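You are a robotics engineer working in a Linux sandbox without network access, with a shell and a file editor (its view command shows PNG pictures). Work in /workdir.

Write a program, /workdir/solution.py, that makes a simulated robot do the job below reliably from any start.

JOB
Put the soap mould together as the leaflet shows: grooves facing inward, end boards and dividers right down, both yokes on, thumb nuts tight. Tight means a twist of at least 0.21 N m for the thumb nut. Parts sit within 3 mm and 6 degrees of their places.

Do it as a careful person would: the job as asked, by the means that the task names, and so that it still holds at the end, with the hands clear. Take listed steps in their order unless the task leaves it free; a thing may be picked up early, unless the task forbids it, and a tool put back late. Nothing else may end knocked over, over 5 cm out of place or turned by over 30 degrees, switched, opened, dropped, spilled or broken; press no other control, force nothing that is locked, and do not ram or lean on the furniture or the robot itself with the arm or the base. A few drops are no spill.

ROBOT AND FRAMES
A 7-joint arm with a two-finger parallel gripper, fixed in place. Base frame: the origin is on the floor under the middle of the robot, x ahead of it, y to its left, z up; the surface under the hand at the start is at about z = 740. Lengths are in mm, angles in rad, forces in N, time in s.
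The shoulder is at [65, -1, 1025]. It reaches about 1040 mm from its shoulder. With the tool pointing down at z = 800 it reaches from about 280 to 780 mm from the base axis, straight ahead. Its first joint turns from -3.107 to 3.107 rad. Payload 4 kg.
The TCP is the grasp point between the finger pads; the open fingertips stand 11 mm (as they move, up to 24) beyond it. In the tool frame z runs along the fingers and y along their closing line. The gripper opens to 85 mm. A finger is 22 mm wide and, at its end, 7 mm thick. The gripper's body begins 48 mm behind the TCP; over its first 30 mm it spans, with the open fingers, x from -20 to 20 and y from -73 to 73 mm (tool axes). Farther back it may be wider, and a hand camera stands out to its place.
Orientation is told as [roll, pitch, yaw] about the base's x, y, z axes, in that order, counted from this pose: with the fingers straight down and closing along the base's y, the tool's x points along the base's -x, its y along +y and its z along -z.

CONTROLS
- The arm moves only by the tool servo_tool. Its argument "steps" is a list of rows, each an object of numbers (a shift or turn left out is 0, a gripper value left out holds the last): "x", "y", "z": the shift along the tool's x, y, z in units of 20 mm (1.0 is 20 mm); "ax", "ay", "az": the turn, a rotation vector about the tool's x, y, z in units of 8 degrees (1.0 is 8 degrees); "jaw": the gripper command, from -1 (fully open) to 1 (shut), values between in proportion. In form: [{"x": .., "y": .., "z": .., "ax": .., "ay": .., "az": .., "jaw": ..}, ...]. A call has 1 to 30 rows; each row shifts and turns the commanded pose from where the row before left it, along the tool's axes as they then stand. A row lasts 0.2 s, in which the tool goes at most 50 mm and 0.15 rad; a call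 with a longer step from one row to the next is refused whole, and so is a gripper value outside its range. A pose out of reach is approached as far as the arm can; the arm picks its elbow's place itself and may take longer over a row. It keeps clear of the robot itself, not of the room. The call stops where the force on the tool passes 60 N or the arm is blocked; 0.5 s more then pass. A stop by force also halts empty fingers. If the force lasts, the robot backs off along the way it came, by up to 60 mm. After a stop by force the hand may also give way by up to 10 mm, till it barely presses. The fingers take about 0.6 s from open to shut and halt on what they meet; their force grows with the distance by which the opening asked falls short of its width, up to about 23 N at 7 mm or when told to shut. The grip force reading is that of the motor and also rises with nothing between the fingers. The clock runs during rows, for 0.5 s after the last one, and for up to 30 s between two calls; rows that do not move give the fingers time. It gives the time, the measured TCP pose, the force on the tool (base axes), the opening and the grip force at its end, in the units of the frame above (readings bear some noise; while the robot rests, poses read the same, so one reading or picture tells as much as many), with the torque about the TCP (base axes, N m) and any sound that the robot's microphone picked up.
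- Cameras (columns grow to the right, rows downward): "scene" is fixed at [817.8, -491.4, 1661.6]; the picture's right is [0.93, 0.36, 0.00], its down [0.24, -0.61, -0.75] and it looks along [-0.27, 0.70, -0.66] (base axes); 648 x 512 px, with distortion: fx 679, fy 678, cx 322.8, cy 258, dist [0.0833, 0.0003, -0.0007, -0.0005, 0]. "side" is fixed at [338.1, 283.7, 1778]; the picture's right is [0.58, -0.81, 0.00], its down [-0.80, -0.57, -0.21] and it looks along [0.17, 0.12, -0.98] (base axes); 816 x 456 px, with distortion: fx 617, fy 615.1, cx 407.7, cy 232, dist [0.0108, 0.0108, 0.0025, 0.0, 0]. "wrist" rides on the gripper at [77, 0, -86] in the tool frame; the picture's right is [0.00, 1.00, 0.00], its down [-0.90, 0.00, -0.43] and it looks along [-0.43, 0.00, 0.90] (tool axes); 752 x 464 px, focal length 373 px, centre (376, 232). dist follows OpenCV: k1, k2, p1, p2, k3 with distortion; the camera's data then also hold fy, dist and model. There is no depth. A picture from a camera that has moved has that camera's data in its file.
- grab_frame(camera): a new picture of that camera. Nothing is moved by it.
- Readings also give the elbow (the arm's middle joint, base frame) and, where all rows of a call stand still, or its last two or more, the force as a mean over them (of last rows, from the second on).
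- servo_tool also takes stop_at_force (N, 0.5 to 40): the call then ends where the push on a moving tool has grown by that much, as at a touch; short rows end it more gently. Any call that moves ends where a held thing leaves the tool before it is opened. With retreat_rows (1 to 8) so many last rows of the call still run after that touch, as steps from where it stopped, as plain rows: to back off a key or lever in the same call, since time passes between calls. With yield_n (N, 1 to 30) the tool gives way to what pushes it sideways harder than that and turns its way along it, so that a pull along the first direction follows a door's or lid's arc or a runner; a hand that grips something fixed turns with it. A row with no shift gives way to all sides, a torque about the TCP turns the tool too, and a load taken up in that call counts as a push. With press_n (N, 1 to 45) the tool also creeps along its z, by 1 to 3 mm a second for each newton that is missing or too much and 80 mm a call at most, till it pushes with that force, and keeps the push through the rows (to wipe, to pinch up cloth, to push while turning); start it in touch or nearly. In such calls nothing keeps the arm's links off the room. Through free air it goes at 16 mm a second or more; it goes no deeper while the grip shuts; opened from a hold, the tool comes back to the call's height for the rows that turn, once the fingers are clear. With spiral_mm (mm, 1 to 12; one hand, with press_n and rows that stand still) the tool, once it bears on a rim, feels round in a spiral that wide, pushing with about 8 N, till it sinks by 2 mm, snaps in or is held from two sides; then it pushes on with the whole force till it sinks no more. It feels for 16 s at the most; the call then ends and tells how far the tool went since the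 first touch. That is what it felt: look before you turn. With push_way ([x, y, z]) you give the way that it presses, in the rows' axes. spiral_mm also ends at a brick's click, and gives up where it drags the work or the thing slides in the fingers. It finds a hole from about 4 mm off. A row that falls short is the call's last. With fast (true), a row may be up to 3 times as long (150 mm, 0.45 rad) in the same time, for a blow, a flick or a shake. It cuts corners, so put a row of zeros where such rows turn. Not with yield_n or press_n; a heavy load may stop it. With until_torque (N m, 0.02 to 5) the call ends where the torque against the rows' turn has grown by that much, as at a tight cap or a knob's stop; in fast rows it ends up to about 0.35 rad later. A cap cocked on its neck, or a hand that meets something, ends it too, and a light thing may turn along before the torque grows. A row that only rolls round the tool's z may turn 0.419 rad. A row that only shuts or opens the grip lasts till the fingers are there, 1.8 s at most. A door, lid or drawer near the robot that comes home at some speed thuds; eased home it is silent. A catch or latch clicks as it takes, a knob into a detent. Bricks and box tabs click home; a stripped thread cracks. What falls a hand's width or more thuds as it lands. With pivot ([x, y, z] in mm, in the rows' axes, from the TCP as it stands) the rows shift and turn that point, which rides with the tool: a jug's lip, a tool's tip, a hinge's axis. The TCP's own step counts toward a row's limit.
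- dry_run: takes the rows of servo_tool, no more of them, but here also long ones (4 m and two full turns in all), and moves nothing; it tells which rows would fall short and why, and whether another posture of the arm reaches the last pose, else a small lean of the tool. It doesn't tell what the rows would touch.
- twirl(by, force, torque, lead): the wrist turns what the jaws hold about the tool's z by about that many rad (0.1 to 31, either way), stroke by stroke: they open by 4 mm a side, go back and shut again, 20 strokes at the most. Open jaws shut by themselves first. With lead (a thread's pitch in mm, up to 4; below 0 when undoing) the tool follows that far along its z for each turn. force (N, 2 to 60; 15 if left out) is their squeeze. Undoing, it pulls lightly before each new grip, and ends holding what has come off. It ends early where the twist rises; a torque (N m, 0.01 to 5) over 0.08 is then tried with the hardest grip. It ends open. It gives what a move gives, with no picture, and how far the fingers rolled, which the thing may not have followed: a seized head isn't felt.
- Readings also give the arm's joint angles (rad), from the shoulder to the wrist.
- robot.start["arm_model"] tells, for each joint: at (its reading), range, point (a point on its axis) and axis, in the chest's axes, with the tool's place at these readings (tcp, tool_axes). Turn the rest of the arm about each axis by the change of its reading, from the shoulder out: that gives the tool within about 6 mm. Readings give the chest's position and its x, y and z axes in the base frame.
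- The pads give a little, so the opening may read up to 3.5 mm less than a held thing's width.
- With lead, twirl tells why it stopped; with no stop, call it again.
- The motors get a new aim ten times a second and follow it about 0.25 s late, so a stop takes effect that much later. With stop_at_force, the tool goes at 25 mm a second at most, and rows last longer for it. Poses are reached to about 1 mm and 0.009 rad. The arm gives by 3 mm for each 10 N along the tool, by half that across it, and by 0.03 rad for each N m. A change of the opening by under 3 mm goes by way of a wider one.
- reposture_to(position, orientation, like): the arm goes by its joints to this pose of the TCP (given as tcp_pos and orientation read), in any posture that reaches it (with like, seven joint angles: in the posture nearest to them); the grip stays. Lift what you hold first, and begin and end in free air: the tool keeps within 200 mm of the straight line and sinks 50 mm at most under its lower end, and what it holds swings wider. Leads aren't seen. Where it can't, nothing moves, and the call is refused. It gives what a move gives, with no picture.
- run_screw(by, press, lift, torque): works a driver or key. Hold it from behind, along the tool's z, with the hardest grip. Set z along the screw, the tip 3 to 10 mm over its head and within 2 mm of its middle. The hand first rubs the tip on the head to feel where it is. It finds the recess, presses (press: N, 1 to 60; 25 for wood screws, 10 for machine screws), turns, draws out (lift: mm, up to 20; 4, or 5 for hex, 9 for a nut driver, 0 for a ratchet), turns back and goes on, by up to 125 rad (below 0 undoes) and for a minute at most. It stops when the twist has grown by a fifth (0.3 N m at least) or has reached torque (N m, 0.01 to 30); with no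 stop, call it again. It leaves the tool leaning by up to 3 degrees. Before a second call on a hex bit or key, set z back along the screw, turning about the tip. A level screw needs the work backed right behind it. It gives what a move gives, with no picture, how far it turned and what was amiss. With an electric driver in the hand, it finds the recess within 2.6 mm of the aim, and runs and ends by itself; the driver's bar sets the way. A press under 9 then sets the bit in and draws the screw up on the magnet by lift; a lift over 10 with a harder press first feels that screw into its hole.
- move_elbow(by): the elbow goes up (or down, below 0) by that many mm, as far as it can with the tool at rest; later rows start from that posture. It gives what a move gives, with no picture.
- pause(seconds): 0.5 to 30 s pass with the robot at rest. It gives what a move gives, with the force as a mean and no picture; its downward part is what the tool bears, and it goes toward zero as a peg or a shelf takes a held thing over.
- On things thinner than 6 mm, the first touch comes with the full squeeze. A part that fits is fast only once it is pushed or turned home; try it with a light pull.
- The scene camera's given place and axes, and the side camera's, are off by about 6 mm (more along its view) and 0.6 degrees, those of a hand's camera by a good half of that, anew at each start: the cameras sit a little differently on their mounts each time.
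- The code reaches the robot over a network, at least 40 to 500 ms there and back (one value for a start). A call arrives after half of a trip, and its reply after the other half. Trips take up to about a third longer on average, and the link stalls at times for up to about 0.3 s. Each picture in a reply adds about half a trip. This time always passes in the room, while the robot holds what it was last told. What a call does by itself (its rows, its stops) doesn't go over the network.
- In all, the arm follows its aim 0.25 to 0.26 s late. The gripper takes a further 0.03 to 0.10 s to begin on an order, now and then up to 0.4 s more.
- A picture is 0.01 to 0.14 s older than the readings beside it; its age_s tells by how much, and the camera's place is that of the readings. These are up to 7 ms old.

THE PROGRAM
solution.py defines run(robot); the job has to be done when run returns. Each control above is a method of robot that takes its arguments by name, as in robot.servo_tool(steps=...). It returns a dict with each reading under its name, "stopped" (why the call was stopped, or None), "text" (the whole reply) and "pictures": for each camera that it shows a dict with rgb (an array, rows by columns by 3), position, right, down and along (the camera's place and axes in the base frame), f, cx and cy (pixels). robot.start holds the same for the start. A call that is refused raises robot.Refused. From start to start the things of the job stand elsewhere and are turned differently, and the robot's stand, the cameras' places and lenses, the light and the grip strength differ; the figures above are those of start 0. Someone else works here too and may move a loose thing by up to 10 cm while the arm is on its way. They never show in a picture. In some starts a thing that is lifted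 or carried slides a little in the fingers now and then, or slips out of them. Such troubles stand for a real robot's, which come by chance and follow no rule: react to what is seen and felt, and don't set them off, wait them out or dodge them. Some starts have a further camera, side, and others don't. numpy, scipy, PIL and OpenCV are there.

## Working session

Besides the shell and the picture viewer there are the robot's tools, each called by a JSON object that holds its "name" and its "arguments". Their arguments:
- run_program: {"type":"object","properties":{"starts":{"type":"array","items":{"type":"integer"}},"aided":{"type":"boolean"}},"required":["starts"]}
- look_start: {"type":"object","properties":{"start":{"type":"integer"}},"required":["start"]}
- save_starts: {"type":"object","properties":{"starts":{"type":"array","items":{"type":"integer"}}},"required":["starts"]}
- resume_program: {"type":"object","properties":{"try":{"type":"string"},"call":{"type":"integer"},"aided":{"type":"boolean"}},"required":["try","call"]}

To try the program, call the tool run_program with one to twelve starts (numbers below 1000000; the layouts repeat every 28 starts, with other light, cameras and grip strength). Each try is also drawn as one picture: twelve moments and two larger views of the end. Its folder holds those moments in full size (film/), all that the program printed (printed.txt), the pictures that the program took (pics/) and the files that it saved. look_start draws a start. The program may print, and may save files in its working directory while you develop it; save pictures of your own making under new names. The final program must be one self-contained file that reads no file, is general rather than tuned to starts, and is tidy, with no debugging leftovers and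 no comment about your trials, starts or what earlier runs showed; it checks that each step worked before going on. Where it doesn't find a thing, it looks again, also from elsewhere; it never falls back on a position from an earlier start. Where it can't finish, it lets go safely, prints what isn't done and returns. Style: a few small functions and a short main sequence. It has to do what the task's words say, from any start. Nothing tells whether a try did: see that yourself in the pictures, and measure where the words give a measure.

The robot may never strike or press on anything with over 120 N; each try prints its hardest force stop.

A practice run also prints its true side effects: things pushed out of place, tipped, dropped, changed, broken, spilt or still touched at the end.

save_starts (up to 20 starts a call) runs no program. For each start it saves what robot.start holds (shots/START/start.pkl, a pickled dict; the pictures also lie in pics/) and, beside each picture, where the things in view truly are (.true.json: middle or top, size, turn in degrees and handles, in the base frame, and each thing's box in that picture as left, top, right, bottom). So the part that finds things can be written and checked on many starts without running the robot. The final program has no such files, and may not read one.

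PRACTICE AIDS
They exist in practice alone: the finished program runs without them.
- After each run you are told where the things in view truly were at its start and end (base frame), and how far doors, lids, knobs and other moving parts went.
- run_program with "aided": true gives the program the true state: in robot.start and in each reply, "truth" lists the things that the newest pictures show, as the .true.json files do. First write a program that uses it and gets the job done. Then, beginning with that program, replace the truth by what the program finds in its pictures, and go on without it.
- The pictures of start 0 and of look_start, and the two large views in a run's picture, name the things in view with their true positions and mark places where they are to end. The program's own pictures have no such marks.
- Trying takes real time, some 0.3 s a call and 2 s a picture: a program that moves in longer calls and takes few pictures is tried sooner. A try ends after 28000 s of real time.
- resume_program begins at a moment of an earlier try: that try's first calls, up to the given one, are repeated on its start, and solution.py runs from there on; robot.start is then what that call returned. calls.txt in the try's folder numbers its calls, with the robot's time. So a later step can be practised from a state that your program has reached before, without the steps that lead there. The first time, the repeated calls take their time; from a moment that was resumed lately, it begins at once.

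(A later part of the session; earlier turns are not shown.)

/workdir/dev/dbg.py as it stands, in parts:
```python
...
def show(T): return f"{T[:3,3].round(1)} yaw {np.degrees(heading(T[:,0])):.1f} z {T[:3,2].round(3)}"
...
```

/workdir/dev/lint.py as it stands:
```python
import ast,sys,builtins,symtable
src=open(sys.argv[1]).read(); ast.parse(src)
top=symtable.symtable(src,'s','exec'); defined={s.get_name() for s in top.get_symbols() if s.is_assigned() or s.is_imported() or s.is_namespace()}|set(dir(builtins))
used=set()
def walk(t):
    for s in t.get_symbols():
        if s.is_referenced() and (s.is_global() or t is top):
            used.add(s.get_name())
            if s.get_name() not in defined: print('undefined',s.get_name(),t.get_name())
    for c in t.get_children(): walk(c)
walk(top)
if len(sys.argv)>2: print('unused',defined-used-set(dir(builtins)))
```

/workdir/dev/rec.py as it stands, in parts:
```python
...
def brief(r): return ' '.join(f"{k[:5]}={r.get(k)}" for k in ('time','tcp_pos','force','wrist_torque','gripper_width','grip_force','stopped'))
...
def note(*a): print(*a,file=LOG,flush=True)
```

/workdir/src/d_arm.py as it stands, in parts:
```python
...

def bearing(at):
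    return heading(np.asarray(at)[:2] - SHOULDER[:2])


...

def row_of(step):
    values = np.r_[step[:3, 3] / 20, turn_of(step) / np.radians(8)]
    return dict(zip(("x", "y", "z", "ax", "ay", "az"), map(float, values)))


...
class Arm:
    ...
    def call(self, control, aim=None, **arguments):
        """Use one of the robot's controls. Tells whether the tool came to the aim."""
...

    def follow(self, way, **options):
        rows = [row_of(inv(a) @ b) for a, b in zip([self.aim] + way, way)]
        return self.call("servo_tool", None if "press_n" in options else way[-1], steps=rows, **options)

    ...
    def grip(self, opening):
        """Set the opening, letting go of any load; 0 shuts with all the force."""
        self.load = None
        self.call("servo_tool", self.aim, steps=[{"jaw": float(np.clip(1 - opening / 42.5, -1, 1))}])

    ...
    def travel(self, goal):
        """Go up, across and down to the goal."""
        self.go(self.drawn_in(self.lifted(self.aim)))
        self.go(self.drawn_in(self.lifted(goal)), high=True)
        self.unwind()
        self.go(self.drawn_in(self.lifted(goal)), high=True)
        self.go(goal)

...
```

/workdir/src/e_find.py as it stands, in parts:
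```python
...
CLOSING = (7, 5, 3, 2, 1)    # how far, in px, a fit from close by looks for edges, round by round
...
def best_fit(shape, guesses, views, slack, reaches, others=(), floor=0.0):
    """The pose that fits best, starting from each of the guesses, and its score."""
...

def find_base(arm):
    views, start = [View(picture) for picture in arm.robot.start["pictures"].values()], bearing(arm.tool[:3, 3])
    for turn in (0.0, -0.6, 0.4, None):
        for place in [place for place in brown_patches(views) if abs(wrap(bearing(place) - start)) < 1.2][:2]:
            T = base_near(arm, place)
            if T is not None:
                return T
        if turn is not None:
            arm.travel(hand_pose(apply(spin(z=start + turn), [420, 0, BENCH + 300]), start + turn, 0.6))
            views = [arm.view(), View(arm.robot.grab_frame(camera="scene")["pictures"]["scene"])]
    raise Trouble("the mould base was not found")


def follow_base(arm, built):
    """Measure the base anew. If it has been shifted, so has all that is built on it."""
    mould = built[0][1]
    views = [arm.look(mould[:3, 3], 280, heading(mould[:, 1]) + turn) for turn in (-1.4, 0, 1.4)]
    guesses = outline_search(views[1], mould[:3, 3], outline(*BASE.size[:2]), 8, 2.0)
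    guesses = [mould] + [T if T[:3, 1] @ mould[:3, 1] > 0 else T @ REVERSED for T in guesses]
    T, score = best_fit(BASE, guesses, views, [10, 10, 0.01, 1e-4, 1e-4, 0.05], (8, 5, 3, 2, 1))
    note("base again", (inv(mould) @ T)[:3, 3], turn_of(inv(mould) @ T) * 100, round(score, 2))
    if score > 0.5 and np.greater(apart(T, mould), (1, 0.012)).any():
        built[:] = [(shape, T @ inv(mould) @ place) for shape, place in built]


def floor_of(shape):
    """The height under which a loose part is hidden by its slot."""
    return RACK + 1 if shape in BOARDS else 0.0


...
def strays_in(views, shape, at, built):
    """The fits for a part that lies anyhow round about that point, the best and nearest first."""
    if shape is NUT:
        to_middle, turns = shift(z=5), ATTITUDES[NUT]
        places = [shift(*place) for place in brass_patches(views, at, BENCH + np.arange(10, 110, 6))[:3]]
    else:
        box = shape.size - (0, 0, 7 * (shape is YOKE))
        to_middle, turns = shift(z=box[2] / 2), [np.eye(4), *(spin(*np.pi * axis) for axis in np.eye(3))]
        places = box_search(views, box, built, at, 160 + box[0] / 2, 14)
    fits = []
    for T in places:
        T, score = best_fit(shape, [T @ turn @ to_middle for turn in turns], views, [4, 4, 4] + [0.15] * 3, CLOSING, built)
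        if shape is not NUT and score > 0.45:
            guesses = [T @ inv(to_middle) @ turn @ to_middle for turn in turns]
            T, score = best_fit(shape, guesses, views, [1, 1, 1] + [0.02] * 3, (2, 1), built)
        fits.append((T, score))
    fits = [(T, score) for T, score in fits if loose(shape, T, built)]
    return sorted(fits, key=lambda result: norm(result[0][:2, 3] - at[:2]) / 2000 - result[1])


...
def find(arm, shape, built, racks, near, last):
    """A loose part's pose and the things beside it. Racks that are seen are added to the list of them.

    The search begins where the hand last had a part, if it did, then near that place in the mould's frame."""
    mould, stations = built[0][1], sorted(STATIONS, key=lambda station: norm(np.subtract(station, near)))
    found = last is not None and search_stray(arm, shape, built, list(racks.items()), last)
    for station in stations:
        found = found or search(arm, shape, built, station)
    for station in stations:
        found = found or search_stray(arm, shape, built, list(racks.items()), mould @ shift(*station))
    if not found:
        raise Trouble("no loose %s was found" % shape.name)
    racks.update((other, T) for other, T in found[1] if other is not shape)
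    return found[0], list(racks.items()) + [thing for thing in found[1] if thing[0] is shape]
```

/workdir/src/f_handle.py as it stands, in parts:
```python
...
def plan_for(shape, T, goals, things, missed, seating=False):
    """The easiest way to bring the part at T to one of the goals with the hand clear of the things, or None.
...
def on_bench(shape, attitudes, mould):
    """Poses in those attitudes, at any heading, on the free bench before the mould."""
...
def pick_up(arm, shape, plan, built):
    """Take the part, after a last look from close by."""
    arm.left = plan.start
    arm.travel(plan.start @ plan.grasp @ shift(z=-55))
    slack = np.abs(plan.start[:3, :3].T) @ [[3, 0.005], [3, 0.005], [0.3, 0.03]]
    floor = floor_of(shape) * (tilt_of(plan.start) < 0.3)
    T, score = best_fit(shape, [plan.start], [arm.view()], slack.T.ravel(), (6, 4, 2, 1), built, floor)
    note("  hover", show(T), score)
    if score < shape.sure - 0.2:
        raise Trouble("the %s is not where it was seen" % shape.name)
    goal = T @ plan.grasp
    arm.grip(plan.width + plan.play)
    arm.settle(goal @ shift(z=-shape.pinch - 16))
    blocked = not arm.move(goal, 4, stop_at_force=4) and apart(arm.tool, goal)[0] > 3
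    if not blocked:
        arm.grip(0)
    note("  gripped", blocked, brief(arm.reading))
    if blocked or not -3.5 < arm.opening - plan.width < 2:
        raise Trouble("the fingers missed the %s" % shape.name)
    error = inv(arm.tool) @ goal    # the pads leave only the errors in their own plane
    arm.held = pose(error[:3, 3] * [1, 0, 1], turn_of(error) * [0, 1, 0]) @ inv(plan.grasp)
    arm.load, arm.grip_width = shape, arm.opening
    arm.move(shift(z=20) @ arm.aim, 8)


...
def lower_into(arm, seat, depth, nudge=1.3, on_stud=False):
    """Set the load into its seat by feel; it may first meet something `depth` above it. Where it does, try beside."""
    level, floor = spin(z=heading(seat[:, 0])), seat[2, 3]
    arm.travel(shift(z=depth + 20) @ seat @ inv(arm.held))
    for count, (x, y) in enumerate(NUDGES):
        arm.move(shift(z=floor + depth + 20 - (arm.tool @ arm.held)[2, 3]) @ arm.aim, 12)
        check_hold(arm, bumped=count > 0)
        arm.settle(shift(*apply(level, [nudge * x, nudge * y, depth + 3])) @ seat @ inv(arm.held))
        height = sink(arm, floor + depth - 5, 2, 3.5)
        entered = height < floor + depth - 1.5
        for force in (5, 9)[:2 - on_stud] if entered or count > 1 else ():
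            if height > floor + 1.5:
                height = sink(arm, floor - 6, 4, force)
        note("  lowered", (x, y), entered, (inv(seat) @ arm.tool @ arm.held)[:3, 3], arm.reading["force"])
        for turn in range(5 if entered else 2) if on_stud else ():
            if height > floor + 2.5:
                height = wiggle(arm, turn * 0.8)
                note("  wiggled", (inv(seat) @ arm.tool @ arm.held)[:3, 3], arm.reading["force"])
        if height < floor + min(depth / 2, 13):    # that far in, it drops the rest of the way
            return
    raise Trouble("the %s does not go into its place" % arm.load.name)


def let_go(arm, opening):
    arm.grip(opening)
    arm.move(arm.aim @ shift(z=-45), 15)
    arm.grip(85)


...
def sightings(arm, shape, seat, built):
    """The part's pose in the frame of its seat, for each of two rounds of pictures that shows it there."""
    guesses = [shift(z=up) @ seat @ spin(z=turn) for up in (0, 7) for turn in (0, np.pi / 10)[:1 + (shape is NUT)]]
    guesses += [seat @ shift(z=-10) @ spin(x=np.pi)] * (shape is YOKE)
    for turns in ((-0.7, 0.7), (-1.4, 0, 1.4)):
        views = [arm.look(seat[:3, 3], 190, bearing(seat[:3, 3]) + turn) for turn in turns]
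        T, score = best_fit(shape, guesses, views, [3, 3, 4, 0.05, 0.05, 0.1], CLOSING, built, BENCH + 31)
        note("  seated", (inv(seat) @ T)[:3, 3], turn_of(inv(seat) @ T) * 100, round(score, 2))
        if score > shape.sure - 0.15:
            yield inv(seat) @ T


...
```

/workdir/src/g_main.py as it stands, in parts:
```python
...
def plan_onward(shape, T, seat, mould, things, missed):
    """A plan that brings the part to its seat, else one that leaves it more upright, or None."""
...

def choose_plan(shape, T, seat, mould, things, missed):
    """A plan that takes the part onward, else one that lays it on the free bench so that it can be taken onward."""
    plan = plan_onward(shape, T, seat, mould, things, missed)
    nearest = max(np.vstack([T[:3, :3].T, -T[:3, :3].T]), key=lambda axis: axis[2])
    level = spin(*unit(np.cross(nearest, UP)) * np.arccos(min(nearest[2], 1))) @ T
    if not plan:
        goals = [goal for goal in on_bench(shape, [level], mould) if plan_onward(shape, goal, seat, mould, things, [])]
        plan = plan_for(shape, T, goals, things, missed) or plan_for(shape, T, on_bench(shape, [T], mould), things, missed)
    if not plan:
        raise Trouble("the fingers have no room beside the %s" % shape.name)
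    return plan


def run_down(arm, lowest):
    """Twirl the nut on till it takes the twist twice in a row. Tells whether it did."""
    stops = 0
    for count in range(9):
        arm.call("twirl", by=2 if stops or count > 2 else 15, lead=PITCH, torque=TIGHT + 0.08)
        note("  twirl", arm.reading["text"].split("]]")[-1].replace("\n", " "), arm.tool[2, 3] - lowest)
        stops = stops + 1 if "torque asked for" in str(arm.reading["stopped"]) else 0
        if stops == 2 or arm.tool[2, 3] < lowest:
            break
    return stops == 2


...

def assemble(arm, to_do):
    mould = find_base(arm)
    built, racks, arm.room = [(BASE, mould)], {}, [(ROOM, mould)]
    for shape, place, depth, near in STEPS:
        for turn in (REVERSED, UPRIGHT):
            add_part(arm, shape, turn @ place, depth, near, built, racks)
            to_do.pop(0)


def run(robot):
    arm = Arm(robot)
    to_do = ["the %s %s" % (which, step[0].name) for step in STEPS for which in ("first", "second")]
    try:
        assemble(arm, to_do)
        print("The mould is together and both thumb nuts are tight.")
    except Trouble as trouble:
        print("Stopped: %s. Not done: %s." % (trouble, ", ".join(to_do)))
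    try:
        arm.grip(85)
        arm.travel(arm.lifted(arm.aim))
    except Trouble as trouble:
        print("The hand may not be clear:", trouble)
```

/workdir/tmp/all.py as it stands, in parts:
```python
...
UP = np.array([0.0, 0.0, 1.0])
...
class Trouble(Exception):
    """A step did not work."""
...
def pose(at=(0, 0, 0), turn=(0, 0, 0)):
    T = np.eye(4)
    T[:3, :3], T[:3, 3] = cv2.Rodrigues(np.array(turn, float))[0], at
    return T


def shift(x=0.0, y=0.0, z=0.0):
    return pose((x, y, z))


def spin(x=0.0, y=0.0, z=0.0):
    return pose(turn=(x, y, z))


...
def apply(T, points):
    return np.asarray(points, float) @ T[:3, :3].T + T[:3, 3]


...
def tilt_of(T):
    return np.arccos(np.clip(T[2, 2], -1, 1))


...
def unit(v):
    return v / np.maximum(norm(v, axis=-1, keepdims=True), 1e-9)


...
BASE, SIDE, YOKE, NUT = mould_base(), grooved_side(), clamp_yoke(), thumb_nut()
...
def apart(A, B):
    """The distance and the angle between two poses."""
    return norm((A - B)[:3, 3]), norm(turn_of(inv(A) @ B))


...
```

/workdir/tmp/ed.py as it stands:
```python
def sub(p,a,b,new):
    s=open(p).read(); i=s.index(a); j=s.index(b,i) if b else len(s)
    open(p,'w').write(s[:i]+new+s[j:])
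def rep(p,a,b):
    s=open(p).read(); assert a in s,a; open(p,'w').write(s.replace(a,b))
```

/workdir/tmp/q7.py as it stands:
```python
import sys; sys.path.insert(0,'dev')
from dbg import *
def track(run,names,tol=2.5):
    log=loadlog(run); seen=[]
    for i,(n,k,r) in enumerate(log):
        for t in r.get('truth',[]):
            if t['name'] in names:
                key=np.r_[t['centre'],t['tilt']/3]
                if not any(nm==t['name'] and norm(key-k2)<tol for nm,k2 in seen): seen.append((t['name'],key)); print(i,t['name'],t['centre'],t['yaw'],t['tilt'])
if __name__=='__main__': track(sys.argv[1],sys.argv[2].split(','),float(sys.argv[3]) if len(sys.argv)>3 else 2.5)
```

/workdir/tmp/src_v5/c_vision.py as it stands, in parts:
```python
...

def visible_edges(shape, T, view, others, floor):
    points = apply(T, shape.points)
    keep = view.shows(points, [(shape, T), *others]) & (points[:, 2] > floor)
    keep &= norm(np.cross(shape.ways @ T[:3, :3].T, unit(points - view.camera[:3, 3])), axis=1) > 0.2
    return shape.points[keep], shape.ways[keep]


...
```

{"name": "run_program", "arguments": {"starts": [22,26], "aided": true}}

```text
start 22: the program ran to its end; ended at 1872 s after 582 calls; force stops 0; side effects: none; picture: runs/027_start22/film.png
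truly, at the start (base frame, mm): grooved side middle [652.0, -202.0, 771.0], turned -130.0 degrees; end board middle [269.0, -590.0, 771.0], turned -135.0 degrees; divider middle [199.0, -661.0, 771.0], turned -135.0 degrees; clamp yoke middle [618.0, -130.0, 756.0], turned -47.0 degrees; grooved side middle [694.0, -238.0, 771.0], turned 50.0 degrees; end board middle [308.0, -629.0, 771.0], turned -135.0 degrees; divider middle [238.0, -700.0, 771.0], turned -135.0 degrees; clamp yoke middle [476.0, -161.0, 748.0], turned 53.0 degrees; thumb nut middle [220.0, -501.0, 759.0], turned -154.0 degrees; thumb nut middle [103.0, -578.0, 747.0], turned 133.0 degrees; mould base middle [411.0, -428.0, 791.0], turned -135.0 degrees; dividers board middle [234.0, -626.0, 746.0], turned -135.0 degrees; sides board middle [652.0, -202.0, 746.0], turned -130.0 degrees
truly, at the end (base frame, mm): grooved side middle [454.0, -472.0, 789.0], turned 44.0 degrees; end board middle [475.0, -401.0, 797.0], turned -46.0 degrees; divider middle [413.0, -460.0, 797.0], turned -46.0 degrees; clamp yoke middle [365.0, -508.0, 818.0], turned -46.0 degrees; grooved side middle [403.0, -420.0, 789.0], turned -136.0 degrees; end board middle [382.0, -490.0, 797.0], turned -46.0 degrees; divider middle [445.0, -432.0, 797.0], turned -46.0 degrees; clamp yoke middle [494.0, -383.0, 818.0], turned -46.0 degrees; thumb nut middle [365.0, -509.0, 834.0], turned 169.0 degrees; thumb nut middle [494.0, -383.0, 834.0], turned 98.0 degrees; mould base middle [429.0, -446.0, 791.0], turned -136.0 degrees; mould leaflet middle [645.0, -642.0, 873.0], turned -139.0 degrees; dividers board middle [231.0, -623.0, 746.0], turned -136.0 degrees; sides board middle [652.0, -202.0, 746.0], turned -130.0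 degrees
truly, parts that move: shipping carton back bottom flap turns from 90 (shut) to 0 (open) degrees: 0 at the start, 0 to 0 on the way, 0 at the end; shipping carton back wall turns from 90 (shut) to 0 (open) degrees: 178 at the start, 178 to 178 on the way, 178 at the end; shipping carton back top flap turns from 90 (shut) to 0 (open) degrees: 0 at the start, 0 to 0 on the way, 0 at the end; shipping carton right wall turns from 90 (shut) to 0 (open) degrees: 2 at the start, 2 to 2 on the way, 2 at the end
Trying again: the grooved side does not go into its place
Trying again: the thumb nut is not where it was seen
The mould is together and both thumb nuts are tight.

start 26: the program ran to its end; ended at 1890 s after 654 calls; force stops 0; side effects: none; picture: runs/027_start26/film.png
truly, at the start (base frame, mm): grooved side middle [607.0, -256.0, 771.0], turned -130.0 degrees; end board middle [234.0, -626.0, 771.0], turned -135.0 degrees; divider middle [163.0, -697.0, 771.0], turned -135.0 degrees; clamp yoke middle [615.0, -68.0, 748.0], turned 7.0 degrees; grooved side middle [649.0, -291.0, 771.0], turned 50.0 degrees; end board middle [273.0, -665.0, 771.0], turned -135.0 degrees; divider middle [202.0, -735.0, 771.0], turned -135.0 degrees; clamp yoke middle [486.0, -260.0, 755.0], turned 176.0 degrees; thumb nut middle [122.0, -554.0, 747.0], turned 107.0 degrees; thumb nut middle [91.0, -631.0, 759.0], turned 144.0 degrees; dividers board middle [199.0, -661.0, 746.0], turned -135.0 degrees; mould base middle [375.0, -463.0, 791.0], turned -135.0 degrees
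truly, at the end (base frame, mm): grooved side middle [367.0, -455.0, 789.0], turned -136.0 degrees; end board middle [437.0, -436.0, 797.0], turned -46.0 degrees; divider middle [376.0, -496.0, 797.0], turned -46.0 degrees; clamp yoke middle [457.0, -418.0, 818.0], turned -46.0 degrees; grooved side middle [417.0, -507.0, 789.0], turned 44.0 degrees; end board middle [345.0, -525.0, 797.0], turned -46.0 degrees; divider middle [406.0, -466.0, 797.0], turned -46.0 degrees; clamp yoke middle [328.0, -543.0, 818.0], turned -46.0 degrees; thumb nut middle [456.0, -418.0, 834.0], turned 94.0 degrees; thumb nut middle [327.0, -544.0, 834.0], turned 169.0 degrees; mould base middle [392.0, -481.0, 791.0], turned -136.0 degrees; mould leaflet middle [586.0, -690.0, 873.0], turned -140.0 degrees; dividers board middle [200.0, -662.0, 746.0], turned -135.0 degrees; sides board middle [607.0, -256.0, 746.0], turned -130.0 degrees
Trying again: the grooved side does not go into its place
Trying again: the clamp yoke slipped out of the fingers
The mould is together and both thumb nuts are tight.
```

```bash
cd /workdir; for s in 22 26; do echo "== $s"; grep -e 'base' -e PUSH -e TROUBLE -e strays runs/027_start$s/notes.txt | sed -e 's/  */ /g' | cut -c1-170; done; python3 tmp/q7.py 027_start22 'dividers board,thumb nut' 2 | head -20; grep -n -B6 -A3 "not where" runs/027_start22/notes.txt | cut -c1-200
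```

```text
== 22
base first [ 411.6 -431.2 768.3] yaw 45.1 z [-0. 0.01 1. ] 0.8765576348119267
base [ 411.1 -427.9 770.5] yaw -135.4 z [0. 0. 1.] 0.90576334797457
PUSHED time=42.2 tcp_p=[325.3, -426.5, 757.9] force=[-8.7, 6.0, 2.2] wrist=[0.0, -0.21, 0.47] gripp=85.5 grip_=0.9 stopp=None
TROUBLE the grooved side does not go into its place 115 time=232.4 tcp_p=[694.0, -236.5, 839.7] force=[-0.5, -0.9, 1.0] wrist=[0.02, 0.0, 0.0] gripp=85.5 grip_=0.0 stopp=
base again [ 0.05 13.72 -0. ] [0. 0. 1.86] 0.89
strays grooved side 129 [('[ 652.5 -202.1 799.1] yaw -130.6 z [ 0.01 -0.01 1. ]', 0.75), ('[ 652.5 -202.1 799.1] yaw -130.6 z [ 0.01 -0.01 1. ]', 0.75), ('[ 694.8 -237.8 
base again [-0.05 0.08 0. ] [ 0. 0. -0.01] 0.85
base again [ 0.13 0.06 -0. ] [ 0. -0. -0.01] 0.74
base again [-0.1 0.04 -0. ] [ 0. 0. -0.01] 0.76
PUSHED time=552.8 tcp_p=[418.0, -351.1, 758.1] force=[-7.6, 7.4, 1.3] wrist=[-0.11, -0.04, -0.48] gripp=85.2 grip_=0.1 stopp=None
base again [ 0.05 12.57 -0. ] [-0. 0. -2.85] 0.73
base again [-0.15 0.27 -0. ] [0. 0. 0.02] 0.75
base again [-0.26 0.05 -0. ] [0. 0. 0.01] 0.76
base again [-0.13 0.1 -0. ] [-0. 0. -0.04] 0.76
base again [-0.09 0.16 -0. ] [-0. -0. -0.04] 0.66
base again [-0.22 0.08 0. ] [-0. -0. -0.02] 0.6
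base again [-0.44 -0.13 0. ] [-0. -0. 0.12] 0.6
TROUBLE the thumb nut is not where it was seen 513 time=1402.5 tcp_p=[217.7, -499.9, 878.0] force=[0.2, -0.6, -0.8] wrist=[0.01, 0.03, 0.03] gripp=85.1 grip_=0.0 stopp=No
base again [-0.7 -0.1 0. ] [-0. -0. 0.16] 0.63
strays thumb nut 525 [('[ 239.2 -557.2 767.2] yaw 4.5 z [-0. 0. 1.]', 0.75)]
base again [-0.04 -0.46 -0. ] [-0. 0. -0.29] 0.65
== 26
base first [ 243.3 -658.7 768.1] yaw 134.6 z [ 0. -0. 1.] 0.6496110542865633
base [ 239.2 -657. 769.7] yaw 134.7 z [ 0. -0. 1.] 0.26484298978169335
base first [ 374.2 -468.4 780.7] yaw 44.9 z [0. 0.01 1. ] 0.9229527317433558
base [ 375.2 -463.6 770. ] yaw -135.8 z [0. 0. 1.] 0.902254094290295
PUSHED time=65.2 tcp_p=[288.1, -461.2, 758.2] force=[-9.6, 6.8, 3.0] wrist=[-0.01, -0.22, 0.5] gripp=85.2 grip_=0.6 stopp=None
TROUBLE the grooved side does not go into its place 125 time=244.7 tcp_p=[647.4, -292.1, 840.4] force=[0.0, 0.3, -0.3] wrist=[0.02, 0.04, -0.01] gripp=85.2 grip_=0.1 stop
base again [ 0.29 12.56 -0. ] [-0. 0. 2.48] 0.87
strays grooved side 138 [('[ 607.4 -255.7 798.2] yaw -130.4 z [ 0.01 -0.01 1. ]', 0.76), ('[ 607.4 -255.7 798.2] yaw -130.4 z [ 0.01 -0.01 1. ]', 0.76), ('[ 607.4 -255.7 
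base again [-0.27 0.18 -0. ] [-0. -0. 0.01] 0.81
base again [-0.33 -0.04 -0. ] [-0. -0. -0.06] 0.72
base again [-0.55 0.11 -0. ] [-0. 0. 0.01] 0.73
PUSHED time=587.8 tcp_p=[381.3, -386.2, 757.5] force=[-8.7, 9.8, 3.6] wrist=[-0.24, -0.05, -0.45] gripp=85.5 grip_=0.1 stopp=None
base again [ 0.47 12.53 -0. ] [-0. 0. -3.26] 0.7
base again [-0.02 0.12 -0. ] [-0. -0. -0.01] 0.72
base again [-0.25 0.3 0. ] [-0. -0. 0.03] 0.73
base again [ 0.04 0.15 -0. ] [-0. -0. -0.01] 0.73
base again [ 0.11 -0. 0. ] [-0. -0. 0.01] 0.6
TROUBLE the clamp yoke slipped out of the fingers 447 time=1009.0 tcp_p=[497.8, -258.0, 938.9] force=[-0.4, 0.2, -0.6] wrist=[0.01, -0.01, -0.01] gripp=84.7 grip_=0.0 sto
base again [ 0.07 0.22 -0. ] [-0. -0. -0.03] 0.59
strays clamp yoke 459 [('[ 549.5 -201.6 758. ] yaw 20.8 z [ 0.11 -0.01 0.99]', 0.44), ('[ 552.8 -201.4 760.2] yaw -161.1 z [ 0.02 -0.01 1. ]', 0.43), ('[ 552.8 -201.5 760
base again [-0.06 0.2 0. ] [-0. -0. 0.03] 0.59
strays clamp yoke 502 [('[ 261.6 -401.9 755.8] yaw -118.2 z [-0.02 0.01 1. ]', 0.83), ('[ 261.6 -401.9 755.8] yaw -118.2 z [-0.02 0.01 1. ]', 0.83), ('[ 261.6 -401.9 755.
base again [0.02 0.33 0. ] [-0. -0. 0.04] 0.49
base again [-0.41 -0.3 0. ] [-0. -0. 0.43] 0.49
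base again [ 0.12 -0.98 0. ] [-0. -0. -0.44] 0.55
0 thumb nut [220.0, -501.0, 759.0] -154.0 0
0 thumb nut [103.0, -578.0, 747.0] 133.0 0
0 dividers board [234.0, -626.0, 746.0] -135.0 0
343 thumb nut [219.0, -499.0, 759.0] -154.0 0
343 dividers board [231.0, -623.0, 746.0] -136.0 0
459 thumb nut [102.0, -578.0, 767.0] 133.0 1
460 thumb nut [102.0, -578.0, 864.0] 133.0 1
461 thumb nut [493.0, -382.0, 871.0] 134.0 2
464 thumb nut [492.0, -382.0, 850.0] 134.0 2
466 thumb nut [494.0, -383.0, 842.0] 132.0 0
484 thumb nut [494.0, -383.0, 839.0] -6.0 0
485 thumb nut [494.0, -383.0, 836.0] -64.0 0
486 thumb nut [494.0, -383.0, 834.0] 100.0 0
508 thumb nut [236.0, -547.0, 759.0] -157.0 0
509 thumb nut [239.0, -557.0, 759.0] -157.0 0
534 thumb nut [240.0, -559.0, 780.0] -157.0 1
535 thumb nut [240.0, -558.0, 863.0] -157.0 2
536 thumb nut [364.0, -510.0, 870.0] -154.0 2
539 thumb nut [363.0, -508.0, 850.0] -154.0 2
542 thumb nut [365.0, -509.0, 845.0] -153.0 6
132-  seated [0.44 0.36 0.19] [-1.09  1.29  0.15] 0.69
133-base again [-0.44 -0.13  0.  ] [-0.   -0.    0.12] 0.6
134-examined thumb nut [ 219.2 -499.1  766.6] yaw -173.0 z [-0.02  0.    1.  ] 0.701773085665167
135-rack [('[ 230.2 -622.6  752. ] yaw -136.2 z [ 0. -0.  1.]', np.float64(0.6745906026525754))]
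136-  plan [ 0.   -0.   10.96] [-0.  0. -1.] 28.5 [90.   0.  79.5] yaw 72.0 z [-0.  0.  1.] 507
137-  hover [ 219.6 -497.5  766.7] yaw -64.9 z [-0.02  0.    1.  ] 0.06074323664344481
138:TROUBLE the thumb nut is not where it was seen 513 time=1402.5 tcp_p=[217.7, -499.9, 878.0] force=[0.2, -0.6, -0.8] wrist=[0.01, 0.03, 0.03] gripp=85.1 grip_=0.0 stopp=None
139-base again [-0.7 -0.1  0. ] [-0.   -0.    0.16] 0.63
140-strays thumb nut 525 [('[ 239.2 -557.2  767.2] yaw 4.5 z [-0.  0.  1.]', 0.75)]
141-  plan [-0.    0.   10.96] [ 0. -0. -1.] 28.5 [90.  -0.  79.5] yaw -108.0 z [ 0. -0.  1.] 525
```

```bash
cd /workdir; grep -n -A14 "yoke slipped" runs/027_start26/notes.txt | cut -c1-230; python3 tmp/q7.py 027_start26 'clamp yoke' 3 | head -20
```

```text
115:TROUBLE the clamp yoke slipped out of the fingers 447 time=1009.0 tcp_p=[497.8, -258.0, 938.9] force=[-0.4, 0.2, -0.6] wrist=[0.01, -0.01, -0.01] gripp=84.7 grip_=0.0 stopp=None
116-base again [ 0.07  0.22 -0.  ] [-0.   -0.   -0.03] 0.59
117-strays clamp yoke 459 [('[ 549.5 -201.6  758. ] yaw 20.8 z [ 0.11 -0.01  0.99]', 0.44), ('[ 552.8 -201.4  760.2] yaw -161.1 z [ 0.02 -0.01  1.  ]', 0.43), ('[ 552.8 -201.5  760.4] yaw 18.8 z [ 0.02 -0.01  1.  ]', 0.43)]
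118-spot clamp yoke [0.71, 0.68, 0.48, 0.48, 0.47]
119-examined clamp yoke [ 543.3 -203.8  750.5] yaw 18.6 z [-0.01 -0.   -1.  ] 0.7418234629805912
120-rack [('[ 607.2 -256.3  752. ] yaw -131.0 z [ 0. -0.  1.]', np.float64(0.6623787988839043))]
121-  plan [-46.28   0.   -25.58] [ 0.81 -0.    0.59] 22.0 [  -7.6 -162.6   24.7] yaw -161.8 z [-0.89 -0.3   0.33] 465
122-  hover [ 545.3 -203.9  750.4] yaw 18.8 z [-0.  0. -1.] 0.7163151905774272
123-  gripped False time=1099.5 tcp_p=[501.7, -220.3, 775.1] force=[0.0, 0.1, 0.1] wrist=[0.02, 0.0, 0.04] gripp=21.9 grip_=26.0 stopp=None
124-  hold [ 0.27 -0.56 -0.85] [ 0.09 -0.03 -0.28] 0.71
125-  lowered (0, 0) True [ 0.68  0.77 -0.91] [0.1, -0.3, 0.8]
126-base again [-0.06  0.2   0.  ] [-0.   -0.    0.03] 0.59
127-strays clamp yoke 502 [('[ 261.6 -401.9  755.8] yaw -118.2 z [-0.02  0.01  1.  ]', 0.83), ('[ 261.6 -401.9  755.8] yaw -118.2 z [-0.02  0.01  1.  ]', 0.83), ('[ 261.6 -401.9  755.8] yaw 61.8 z [-0.02  0.01  1.  ]', 0.83)]
128-  plan [ 0.   -0.   11.37] [-0.  0. -1.] 22.0 [90. -0. 57.] yaw 90.0 z [-0. -0.  1.] 502
129-  hover [ 262.2 -402.2  755.6] yaw -118.1 z [-0.02  0.01  1.  ] 0.8465445820813328
0 clamp yoke [615.0, -68.0, 748.0] 7.0 0
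0 clamp yoke [486.0, -260.0, 755.0] 176.0 8
405 clamp yoke [615.0, -69.0, 768.0] 7.0 0
406 clamp yoke [614.0, -67.0, 866.0] 7.0 0
407 clamp yoke [458.0, -421.0, 865.0] -46.0 1
410 clamp yoke [457.0, -420.0, 847.0] -46.0 1
412 clamp yoke [458.0, -418.0, 840.0] -46.0 1
413 clamp yoke [458.0, -419.0, 822.0] -46.0 1
414 clamp yoke [458.0, -419.0, 819.0] -46.0 0
442 clamp yoke [486.0, -260.0, 775.0] 176.0 7
443 clamp yoke [544.0, -204.0, 760.0] -161.0 180
475 clamp yoke [544.0, -205.0, 782.0] -160.0 180
476 clamp yoke [544.0, -204.0, 865.0] -160.0 180
477 clamp yoke [282.0, -368.0, 908.0] -120.0 71
478 clamp yoke [283.0, -368.0, 832.0] -120.0 71
481 clamp yoke [282.0, -368.0, 815.0] -120.0 71
484 clamp yoke [281.0, -368.0, 807.0] -120.0 71
485 clamp yoke [280.0, -367.0, 792.0] -119.0 71
486 clamp yoke [263.0, -402.0, 748.0] -117.0 0
511 clamp yoke [262.0, -403.0, 766.0] -118.0 0
```

```bash
cd /workdir; python3 - <<'E'
import sys; sys.path.insert(0,'tmp')
from ed import *
rep('src/e_find.py','[10, 10, 0.01, 1e-4, 1e-4, 0.05], (8, 5, 3, 2, 1))','[10, 10, 0.01, 1e-4, 1e-4, 0.05], (8, 5, 3, 2, 1), built[1:])')
rep('src/e_find.py','np.greater(apart(T, mould), (1, 0.012))','np.greater(apart(T, mould), (1.2, 0.012))')
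E
cat > dev/final.sh <<'E'
#!/bin/bash
cd /workdir; cat src/*.py | grep -v '^ *note(' | python3 -c "
import sys; s=sys.stdin.read().rstrip('\n')+'\n'; open('${1:-solution.py}','w').write(s)"
python3 dev/lint.py ${1:-solution.py} x | grep -v ' top$'; awk 'length>120{print FILENAME":"FNR": "length": "$0}' ${1:-solution.py}; grep -n -e 'note(' -e 'show(' -e 'brief(' ${1:-solution.py}; wc -l ${1:-solution.py}
E
bash dev/final.sh tmp/final.py; python3 -c "import pyflakes" ; python3 -c "import pycodestyle"
```

```text
unused {'run'}
tmp/final.py:832: 123:         T, score = best_fit(shape, [T @ turn @ to_middle for turn in turns], views, [4, 4, 4] + [0.15] * 3, CLOSING, built)
tmp/final.py:887: 126:     depths, face_up = ((8, 0), (5, 0.8), (3, 2), (1, 5), (-4, 6))[:4 + (shape is SIDE)], spin(x=-np.sign(T[2, 1]) * np.pi / 2)
tmp/final.py:1019: 125:     arm.follow([shift(*apply(spin(z=angle + turn), [swing, 0, 0])) @ arm.aim for turn in (0, np.pi / 2) for swing in swings],
tmp/final.py:1117: 123:         plan = plan_for(shape, T, goals, things, missed) or plan_for(shape, T, on_bench(shape, [T], mould), things, missed)
1207 tmp/final.pyTraceback (most recent call last):
  File "<string>", line 1, in <module>
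    import pyflakes
ModuleNotFoundError: No module named 'pyflakes'
Traceback (most recent call last):
  File "<string>", line 1, in <module>
    import pycodestyle
ModuleNotFoundError: No module named 'pycodestyle'
```

```bash
cd /workdir; python3 - <<'E'
import sys; sys.path.insert(0,'tmp')
from ed import *
rep('src/g_main.py','''        arm.grip(85)
        arm.travel(arm.lifted''','''        arm.travel(arm.lifted''')
sub('src/e_find.py','    fits = []\n    for T in places:','    fits = [(T, score) for T, score in fits if loose','''    fits = []
    for box_pose in places:
        guesses = [box_pose @ turn @ to_middle for turn in turns]
        T, score = best_fit(shape, guesses, views, [4, 4, 4] + [0.15] * 3, CLOSING, built)
        if shape is not NUT and score > 0.45:
            guesses = [T @ inv(to_middle) @ turn @ to_middle for turn in turns]
            T, score = best_fit(shape, guesses, views, [1, 1, 1] + [0.02] * 3, (2, 1), built)
        fits.append((T, score))
''')
rep('src/f_handle.py','''    depths, face_up = ((8, 0), (5, 0.8), (3, 2), (1, 5), (-4, 6))[:4 + (shape is SIDE)], spin(x=-np.sign(T[2, 1]) * np.pi / 2)
''','''    depths = [(8, 0), (5, 0.8), (3, 2), (1, 5)] + ([(-4, 6)] if shape is SIDE else [])
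    face_up = spin(x=-np.sign(T[2, 1]) * np.pi / 2)
''')
rep('src/f_handle.py','''    arm.follow([shift(*apply(spin(z=angle + turn), [swing, 0, 0])) @ arm.aim for turn in (0, np.pi / 2) for swing in swings],
               press_n=3, push_way=(-arm.tool[2, :3]).tolist())
''','''    offsets = [apply(spin(z=angle + turn), [swing, 0, 0]) for turn in (0, np.pi / 2) for swing in swings]
    arm.follow([shift(*offset) @ arm.aim for offset in offsets], press_n=3, push_way=(-arm.tool[2, :3]).tolist())
''')
sub('src/g_main.py','def choose_plan','def run_down','''def choose_plan(shape, T, seat, mould, things, missed):
    """A plan that takes the part onward, else one that lays it on the free bench so that it can be taken onward."""
    plan = plan_onward(shape, T, seat, mould, things, missed)
    if not plan:
        nearest = max(np.vstack([T[:3, :3].T, -T[:3, :3].T]), key=lambda axis: axis[2])
        level = spin(*unit(np.cross(nearest, UP)) * np.arccos(min(nearest[2], 1))) @ T
        goals = [goal for goal in on_bench(shape, [level], mould) if plan_onward(shape, goal, seat, mould, things, [])]
        plan = plan_for(shape, T, goals, things, missed)
    plan = plan or plan_for(shape, T, on_bench(shape, [T], mould), things, missed)
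    if not plan:
        raise Trouble("the fingers have no room beside the %s" % shape.name)
    return plan


''')
rep('src/f_handle.py','''        for force in (5, 9)[:2 - on_stud] if entered or count > 1 else ():
            if height > floor + 1.5:
''','''        for force in (5,) if on_stud else (5, 9):
            if height > floor + 1.5 and (entered or count > 1):
''')
rep('src/f_handle.py','''        for turn in range(5 if entered else 2) if on_stud else ():
            if height > floor + 2.5:
''','''        for turn in range(5 if entered else 2):
            if on_stud and height > floor + 2.5:
''')
rep('src/f_handle.py','''    guesses = [shift(z=up) @ seat @ spin(z=turn) for up in (0, 7) for turn in (0, np.pi / 10)[:1 + (shape is NUT)]]
    guesses += [seat @ shift(z=-10) @ spin(x=np.pi)] * (shape is YOKE)
''','''    guesses = [seat, shift(z=7) @ seat]
    if shape is NUT:
        guesses += [T @ spin(z=np.pi / 10) for T in guesses]
    if shape is YOKE:
        guesses.append(seat @ shift(z=-10) @ spin(x=np.pi))
''')
rep('src/f_handle.py','''    floor = floor_of(shape) * (tilt_of(plan.start) < 0.3)
''','''    floor = floor_of(shape) if tilt_of(plan.start) < 0.3 else 0.0
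''')
rep('src/f_handle.py','''def let_go(arm, opening):
''','''def let_go(arm, opening):
    """Open only so far, draw back, then open fully."""
''')
rep('src/e_find.py','''def find_base(arm):
''','''def find_base(arm):
    """The base's pose. The likeliest places in the pictures are visited; failing that, more pictures are taken."""
''')
rep('src/e_find.py','''    """A loose part's pose and the things beside it. Racks that are seen are added to the list of them.
''','''    """A loose part's pose and the things beside it. Racks that are seen are added to `racks`.
''')
rep('src/c_vision.py','''def visible_edges(shape, T, view, others, floor):
''','''def visible_edges(shape, T, view, others, floor):
    """The shape's edge points that the view shows above the floor, and their directions."""
''')
rep('src/d_arm.py','''    def follow(self, way, **options):
''','''    def follow(self, way, **options):
        """Go through up to 30 poses in one call."""
''')
rep('src/d_arm.py','''def row_of(step):
''','''def row_of(step):
    """A step in the tool's frame as a row of servo_tool."""
''')
rep('src/d_arm.py','''def bearing(at):
''','''def bearing(at):
    """The heading of a point as seen from the shoulder."""
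''')
rep('src/g_main.py','''def assemble(arm, to_do):
''','''def assemble(arm, to_do):
    """Go through the leaflet's steps, striking each part from the list once it is in."""
''')
E
bash dev/final.sh tmp/final.py; bash dev/build.sh full; cp -r src tmp/src_v6
```

```text
unused {'run'}
1219 tmp/final.py
undefined self top
undefined T top
undefined axis top
undefined heights top
```

{"name": "run_program", "arguments": {"starts": [100,101,102,103], "aided": true}}

```text
start 100: the program ran to its end; ended at 629 s after 191 calls; force stops 0; side effects: none; picture: runs/028_start100/film.png
truly, at the start (base frame, mm): grooved side middle [661.0, -195.0, 771.0], turned -134.0 degrees; end board middle [305.0, -555.0, 771.0], turned -135.0 degrees; divider middle [234.0, -626.0, 771.0], turned -135.0 degrees; clamp yoke middle [602.0, -95.0, 755.0], turned -18.0 degrees; grooved side middle [701.0, -233.0, 771.0], turned 46.0 degrees; end board middle [344.0, -594.0, 771.0], turned -135.0 degrees; divider middle [273.0, -665.0, 771.0], turned -135.0 degrees; clamp yoke middle [492.0, -171.0, 748.0], turned 81.0 degrees; thumb nut middle [209.0, -463.0, 747.0], turned -107.0 degrees; thumb nut middle [143.0, -532.0, 747.0], turned 52.0 degrees; mould base middle [446.0, -392.0, 791.0], turned -135.0 degrees; dividers board middle [269.0, -590.0, 746.0], turned -135.0 degrees
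truly, at the end (base frame, mm): grooved side middle [438.0, -348.0, 794.0], turned -135.0 degrees; end board middle [305.0, -555.0, 771.0], turned -135.0 degrees; divider middle [234.0, -626.0, 771.0], turned -135.0 degrees; clamp yoke middle [603.0, -96.0, 755.0], turned -18.0 degrees; grooved side middle [460.0, -428.0, 790.0], turned 45.0 degrees; end board middle [344.0, -594.0, 771.0], turned -135.0 degrees; divider middle [273.0, -665.0, 771.0], turned -135.0 degrees; clamp yoke middle [492.0, -171.0, 748.0], turned 81.0 degrees; thumb nut middle [209.0, -463.0, 747.0], turned -107.0 degrees; thumb nut middle [143.0, -532.0, 747.0], turned 52.0 degrees; dividers board middle [269.0, -590.0, 746.0], turned -135.0 degrees; mould base middle [435.0, -403.0, 791.0], turned -135.0 degrees
Stopped: no loose grooved side was found. Not done: the second grooved side, the first end board, the second end board, the first divider, the second divider, the first clamp yoke, the second clamp yoke, the first thumb nut, the second thumb nut.

start 101: the program ran to its end; ended at 1173 s after 364 calls; force stops 0; side effects: none; picture: runs/028_start101/film.png
truly, at the start (base frame, mm): grooved side middle [666.0, -272.0, 771.0], turned -128.0 degrees; end board middle [305.0, -626.0, 771.0], turned -135.0 degrees; divider middle [234.0, -697.0, 771.0], turned -135.0 degrees; clamp yoke middle [679.0, -139.0, 755.0], turned -176.0 degrees; grooved side middle [710.0, -306.0, 771.0], turned 52.0 degrees; end board middle [344.0, -665.0, 771.0], turned -135.0 degrees; divider middle [273.0, -735.0, 771.0], turned -135.0 degrees; clamp yoke middle [548.0, -292.0, 757.0], turned 22.0 degrees; thumb nut middle [221.0, -571.0, 759.0], turned -150.0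 degrees; thumb nut middle [112.0, -622.0, 747.0], turned -155.0 degrees
truly, at the end (base frame, mm): grooved side middle [421.0, -436.0, 789.0], turned -135.0 degrees; end board middle [492.0, -417.0, 797.0], turned -45.0 degrees; divider middle [431.0, -477.0, 797.0], turned -45.0 degrees; clamp yoke middle [383.0, -525.0, 818.0], turned 135.0 degrees; grooved side middle [472.0, -487.0, 789.0], turned 45.0 degrees; end board middle [401.0, -507.0, 797.0], turned -45.0 degrees; divider middle [462.0, -447.0, 797.0], turned -45.0 degrees; clamp yoke middle [510.0, -398.0, 818.0], turned -45.0 degrees; thumb nut middle [382.0, -526.0, 834.0], turned -172.0 degrees; thumb nut middle [510.0, -399.0, 834.0], turned -122.0 degrees; mould base middle [446.0, -462.0, 791.0], turned -135.0 degrees; dividers board middle [267.0, -659.0, 746.0], turned -136.0 degrees; mould leaflet middle [678.0, -674.0, 873.0], turned -136.0 degrees; sides board middle [666.0, -272.0, 746.0], turned -128.0 degrees
The mould is together and both thumb nuts are tight.

start 102: the program ran to its end; ended at 1175 s after 356 calls; force stops 0; side effects: none; picture: runs/028_start102/film.png
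truly, at the start (base frame, mm): grooved side middle [623.0, -243.0, 771.0], turned -133.0 degrees; end board middle [269.0, -590.0, 771.0], turned -135.0 degrees; divider middle [199.0, -661.0, 771.0], turned -135.0 degrees; clamp yoke middle [607.0, -104.0, 755.0], turned -38.0 degrees; grooved side middle [663.0, -280.0, 771.0], turned 47.0 degrees; end board middle [308.0, -629.0, 771.0], turned -135.0 degrees; divider middle [238.0, -700.0, 771.0], turned -135.0 degrees; clamp yoke middle [445.0, -203.0, 748.0], turned -105.0 degrees; thumb nut middle [207.0, -472.0, 747.0], turned 151.0 degrees; thumb nut middle [74.0, -572.0, 747.0], turned -49.0 degrees; dividers board middle [234.0, -626.0, 746.0], turned -135.0 degrees
truly, at the end (base frame, mm): grooved side middle [384.0, -401.0, 789.0], turned -135.0 degrees; end board middle [456.0, -382.0, 797.0], turned -45.0 degrees; divider middle [394.0, -441.0, 797.0], turned -45.0 degrees; clamp yoke middle [347.0, -490.0, 818.0], turned -45.0 degrees; grooved side middle [436.0, -452.0, 789.0], turned 45.0 degrees; end board middle [365.0, -472.0, 797.0], turned -45.0 degrees; divider middle [425.0, -412.0, 797.0], turned -45.0 degrees; clamp yoke middle [475.0, -363.0, 818.0], turned -44.0 degrees; thumb nut middle [346.0, -490.0, 834.0], turned 60.0 degrees; thumb nut middle [474.0, -363.0, 834.0], turned -13.0 degrees; mould base middle [410.0, -427.0, 791.0], turned -135.0 degrees; dividers board middle [234.0, -626.0, 746.0], turned -135.0 degrees; mould leaflet middle [641.0, -648.0, 873.0], turned -138.0 degrees; sides board middle [623.0, -243.0, 746.0], turned -133.0 degrees
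The mould is together and both thumb nuts are tight.

start 103: the program ran to its end; ended at 1270 s after 383 calls; force stops 0; side effects: none; picture: runs/028_start103/film.png
truly, at the start (base frame, mm): grooved side middle [638.0, -236.0, 771.0], turned -137.0 degrees; end board middle [269.0, -590.0, 771.0], turned -135.0 degrees; divider middle [199.0, -661.0, 771.0], turned -135.0 degrees; clamp yoke middle [569.0, -127.0, 755.0], turned -14.0 degrees; grooved side middle [675.0, -276.0, 771.0], turned 43.0 degrees; end board middle [308.0, -629.0, 771.0], turned -135.0 degrees; divider middle [238.0, -700.0, 771.0], turned -135.0 degrees; clamp yoke middle [457.0, -212.0, 748.0], turned 53.0 degrees; thumb nut middle [159.0, -491.0, 747.0], turned 4.0 degrees; thumb nut middle [83.0, -593.0, 747.0], turned 116.0 degrees; sides board middle [638.0, -237.0, 746.0], turned -137.0 degrees; mould base middle [411.0, -428.0, 791.0], turned -135.0 degrees
truly, at the end (base frame, mm): grooved side middle [385.0, -402.0, 789.0], turned -135.0 degrees; end board middle [455.0, -382.0, 797.0], turned -45.0 degrees; divider middle [395.0, -442.0, 797.0], turned -45.0 degrees; clamp yoke middle [347.0, -491.0, 818.0], turned -45.0 degrees; grooved side middle [437.0, -453.0, 789.0], turned 45.0 degrees; end board middle [365.0, -472.0, 797.0], turned -45.0 degrees; divider middle [426.0, -412.0, 797.0], turned -45.0 degrees; clamp yoke middle [475.0, -364.0, 818.0], turned -45.0 degrees; thumb nut middle [347.0, -491.0, 834.0], turned 24.0 degrees; thumb nut middle [474.0, -364.0, 834.0], turned 91.0 degrees; mould base middle [411.0, -428.0, 791.0], turned -135.0 degrees; dividers board middle [232.0, -623.0, 746.0], turned -136.0 degrees;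 mould leaflet middle [675.0, -609.0, 873.0], turned -132.0 degrees; sides board middle [637.0, -236.0, 746.0], turned -137.0 degrees
truly, parts that move: shipping carton back wall turns from 90 (shut) to 0 (open) degrees: 178 at the start, 178 to 178 on the way, 178 at the end; shipping carton back bottom flap turns from 90 (shut) to 0 (open) degrees: 0 at the start, 0 to 0 on the way, 0 at the end; shipping carton back top flap turns from 90 (shut) to 0 (open) degrees: 0 at the start, 0 to 0 on the way, 0 at the end; shipping carton right wall turns from 90 (shut) to 0 (open) degrees: 2 at the start, 2 to 2 on the way, 2 at the end
The mould is together and both thumb nuts are tight.
```

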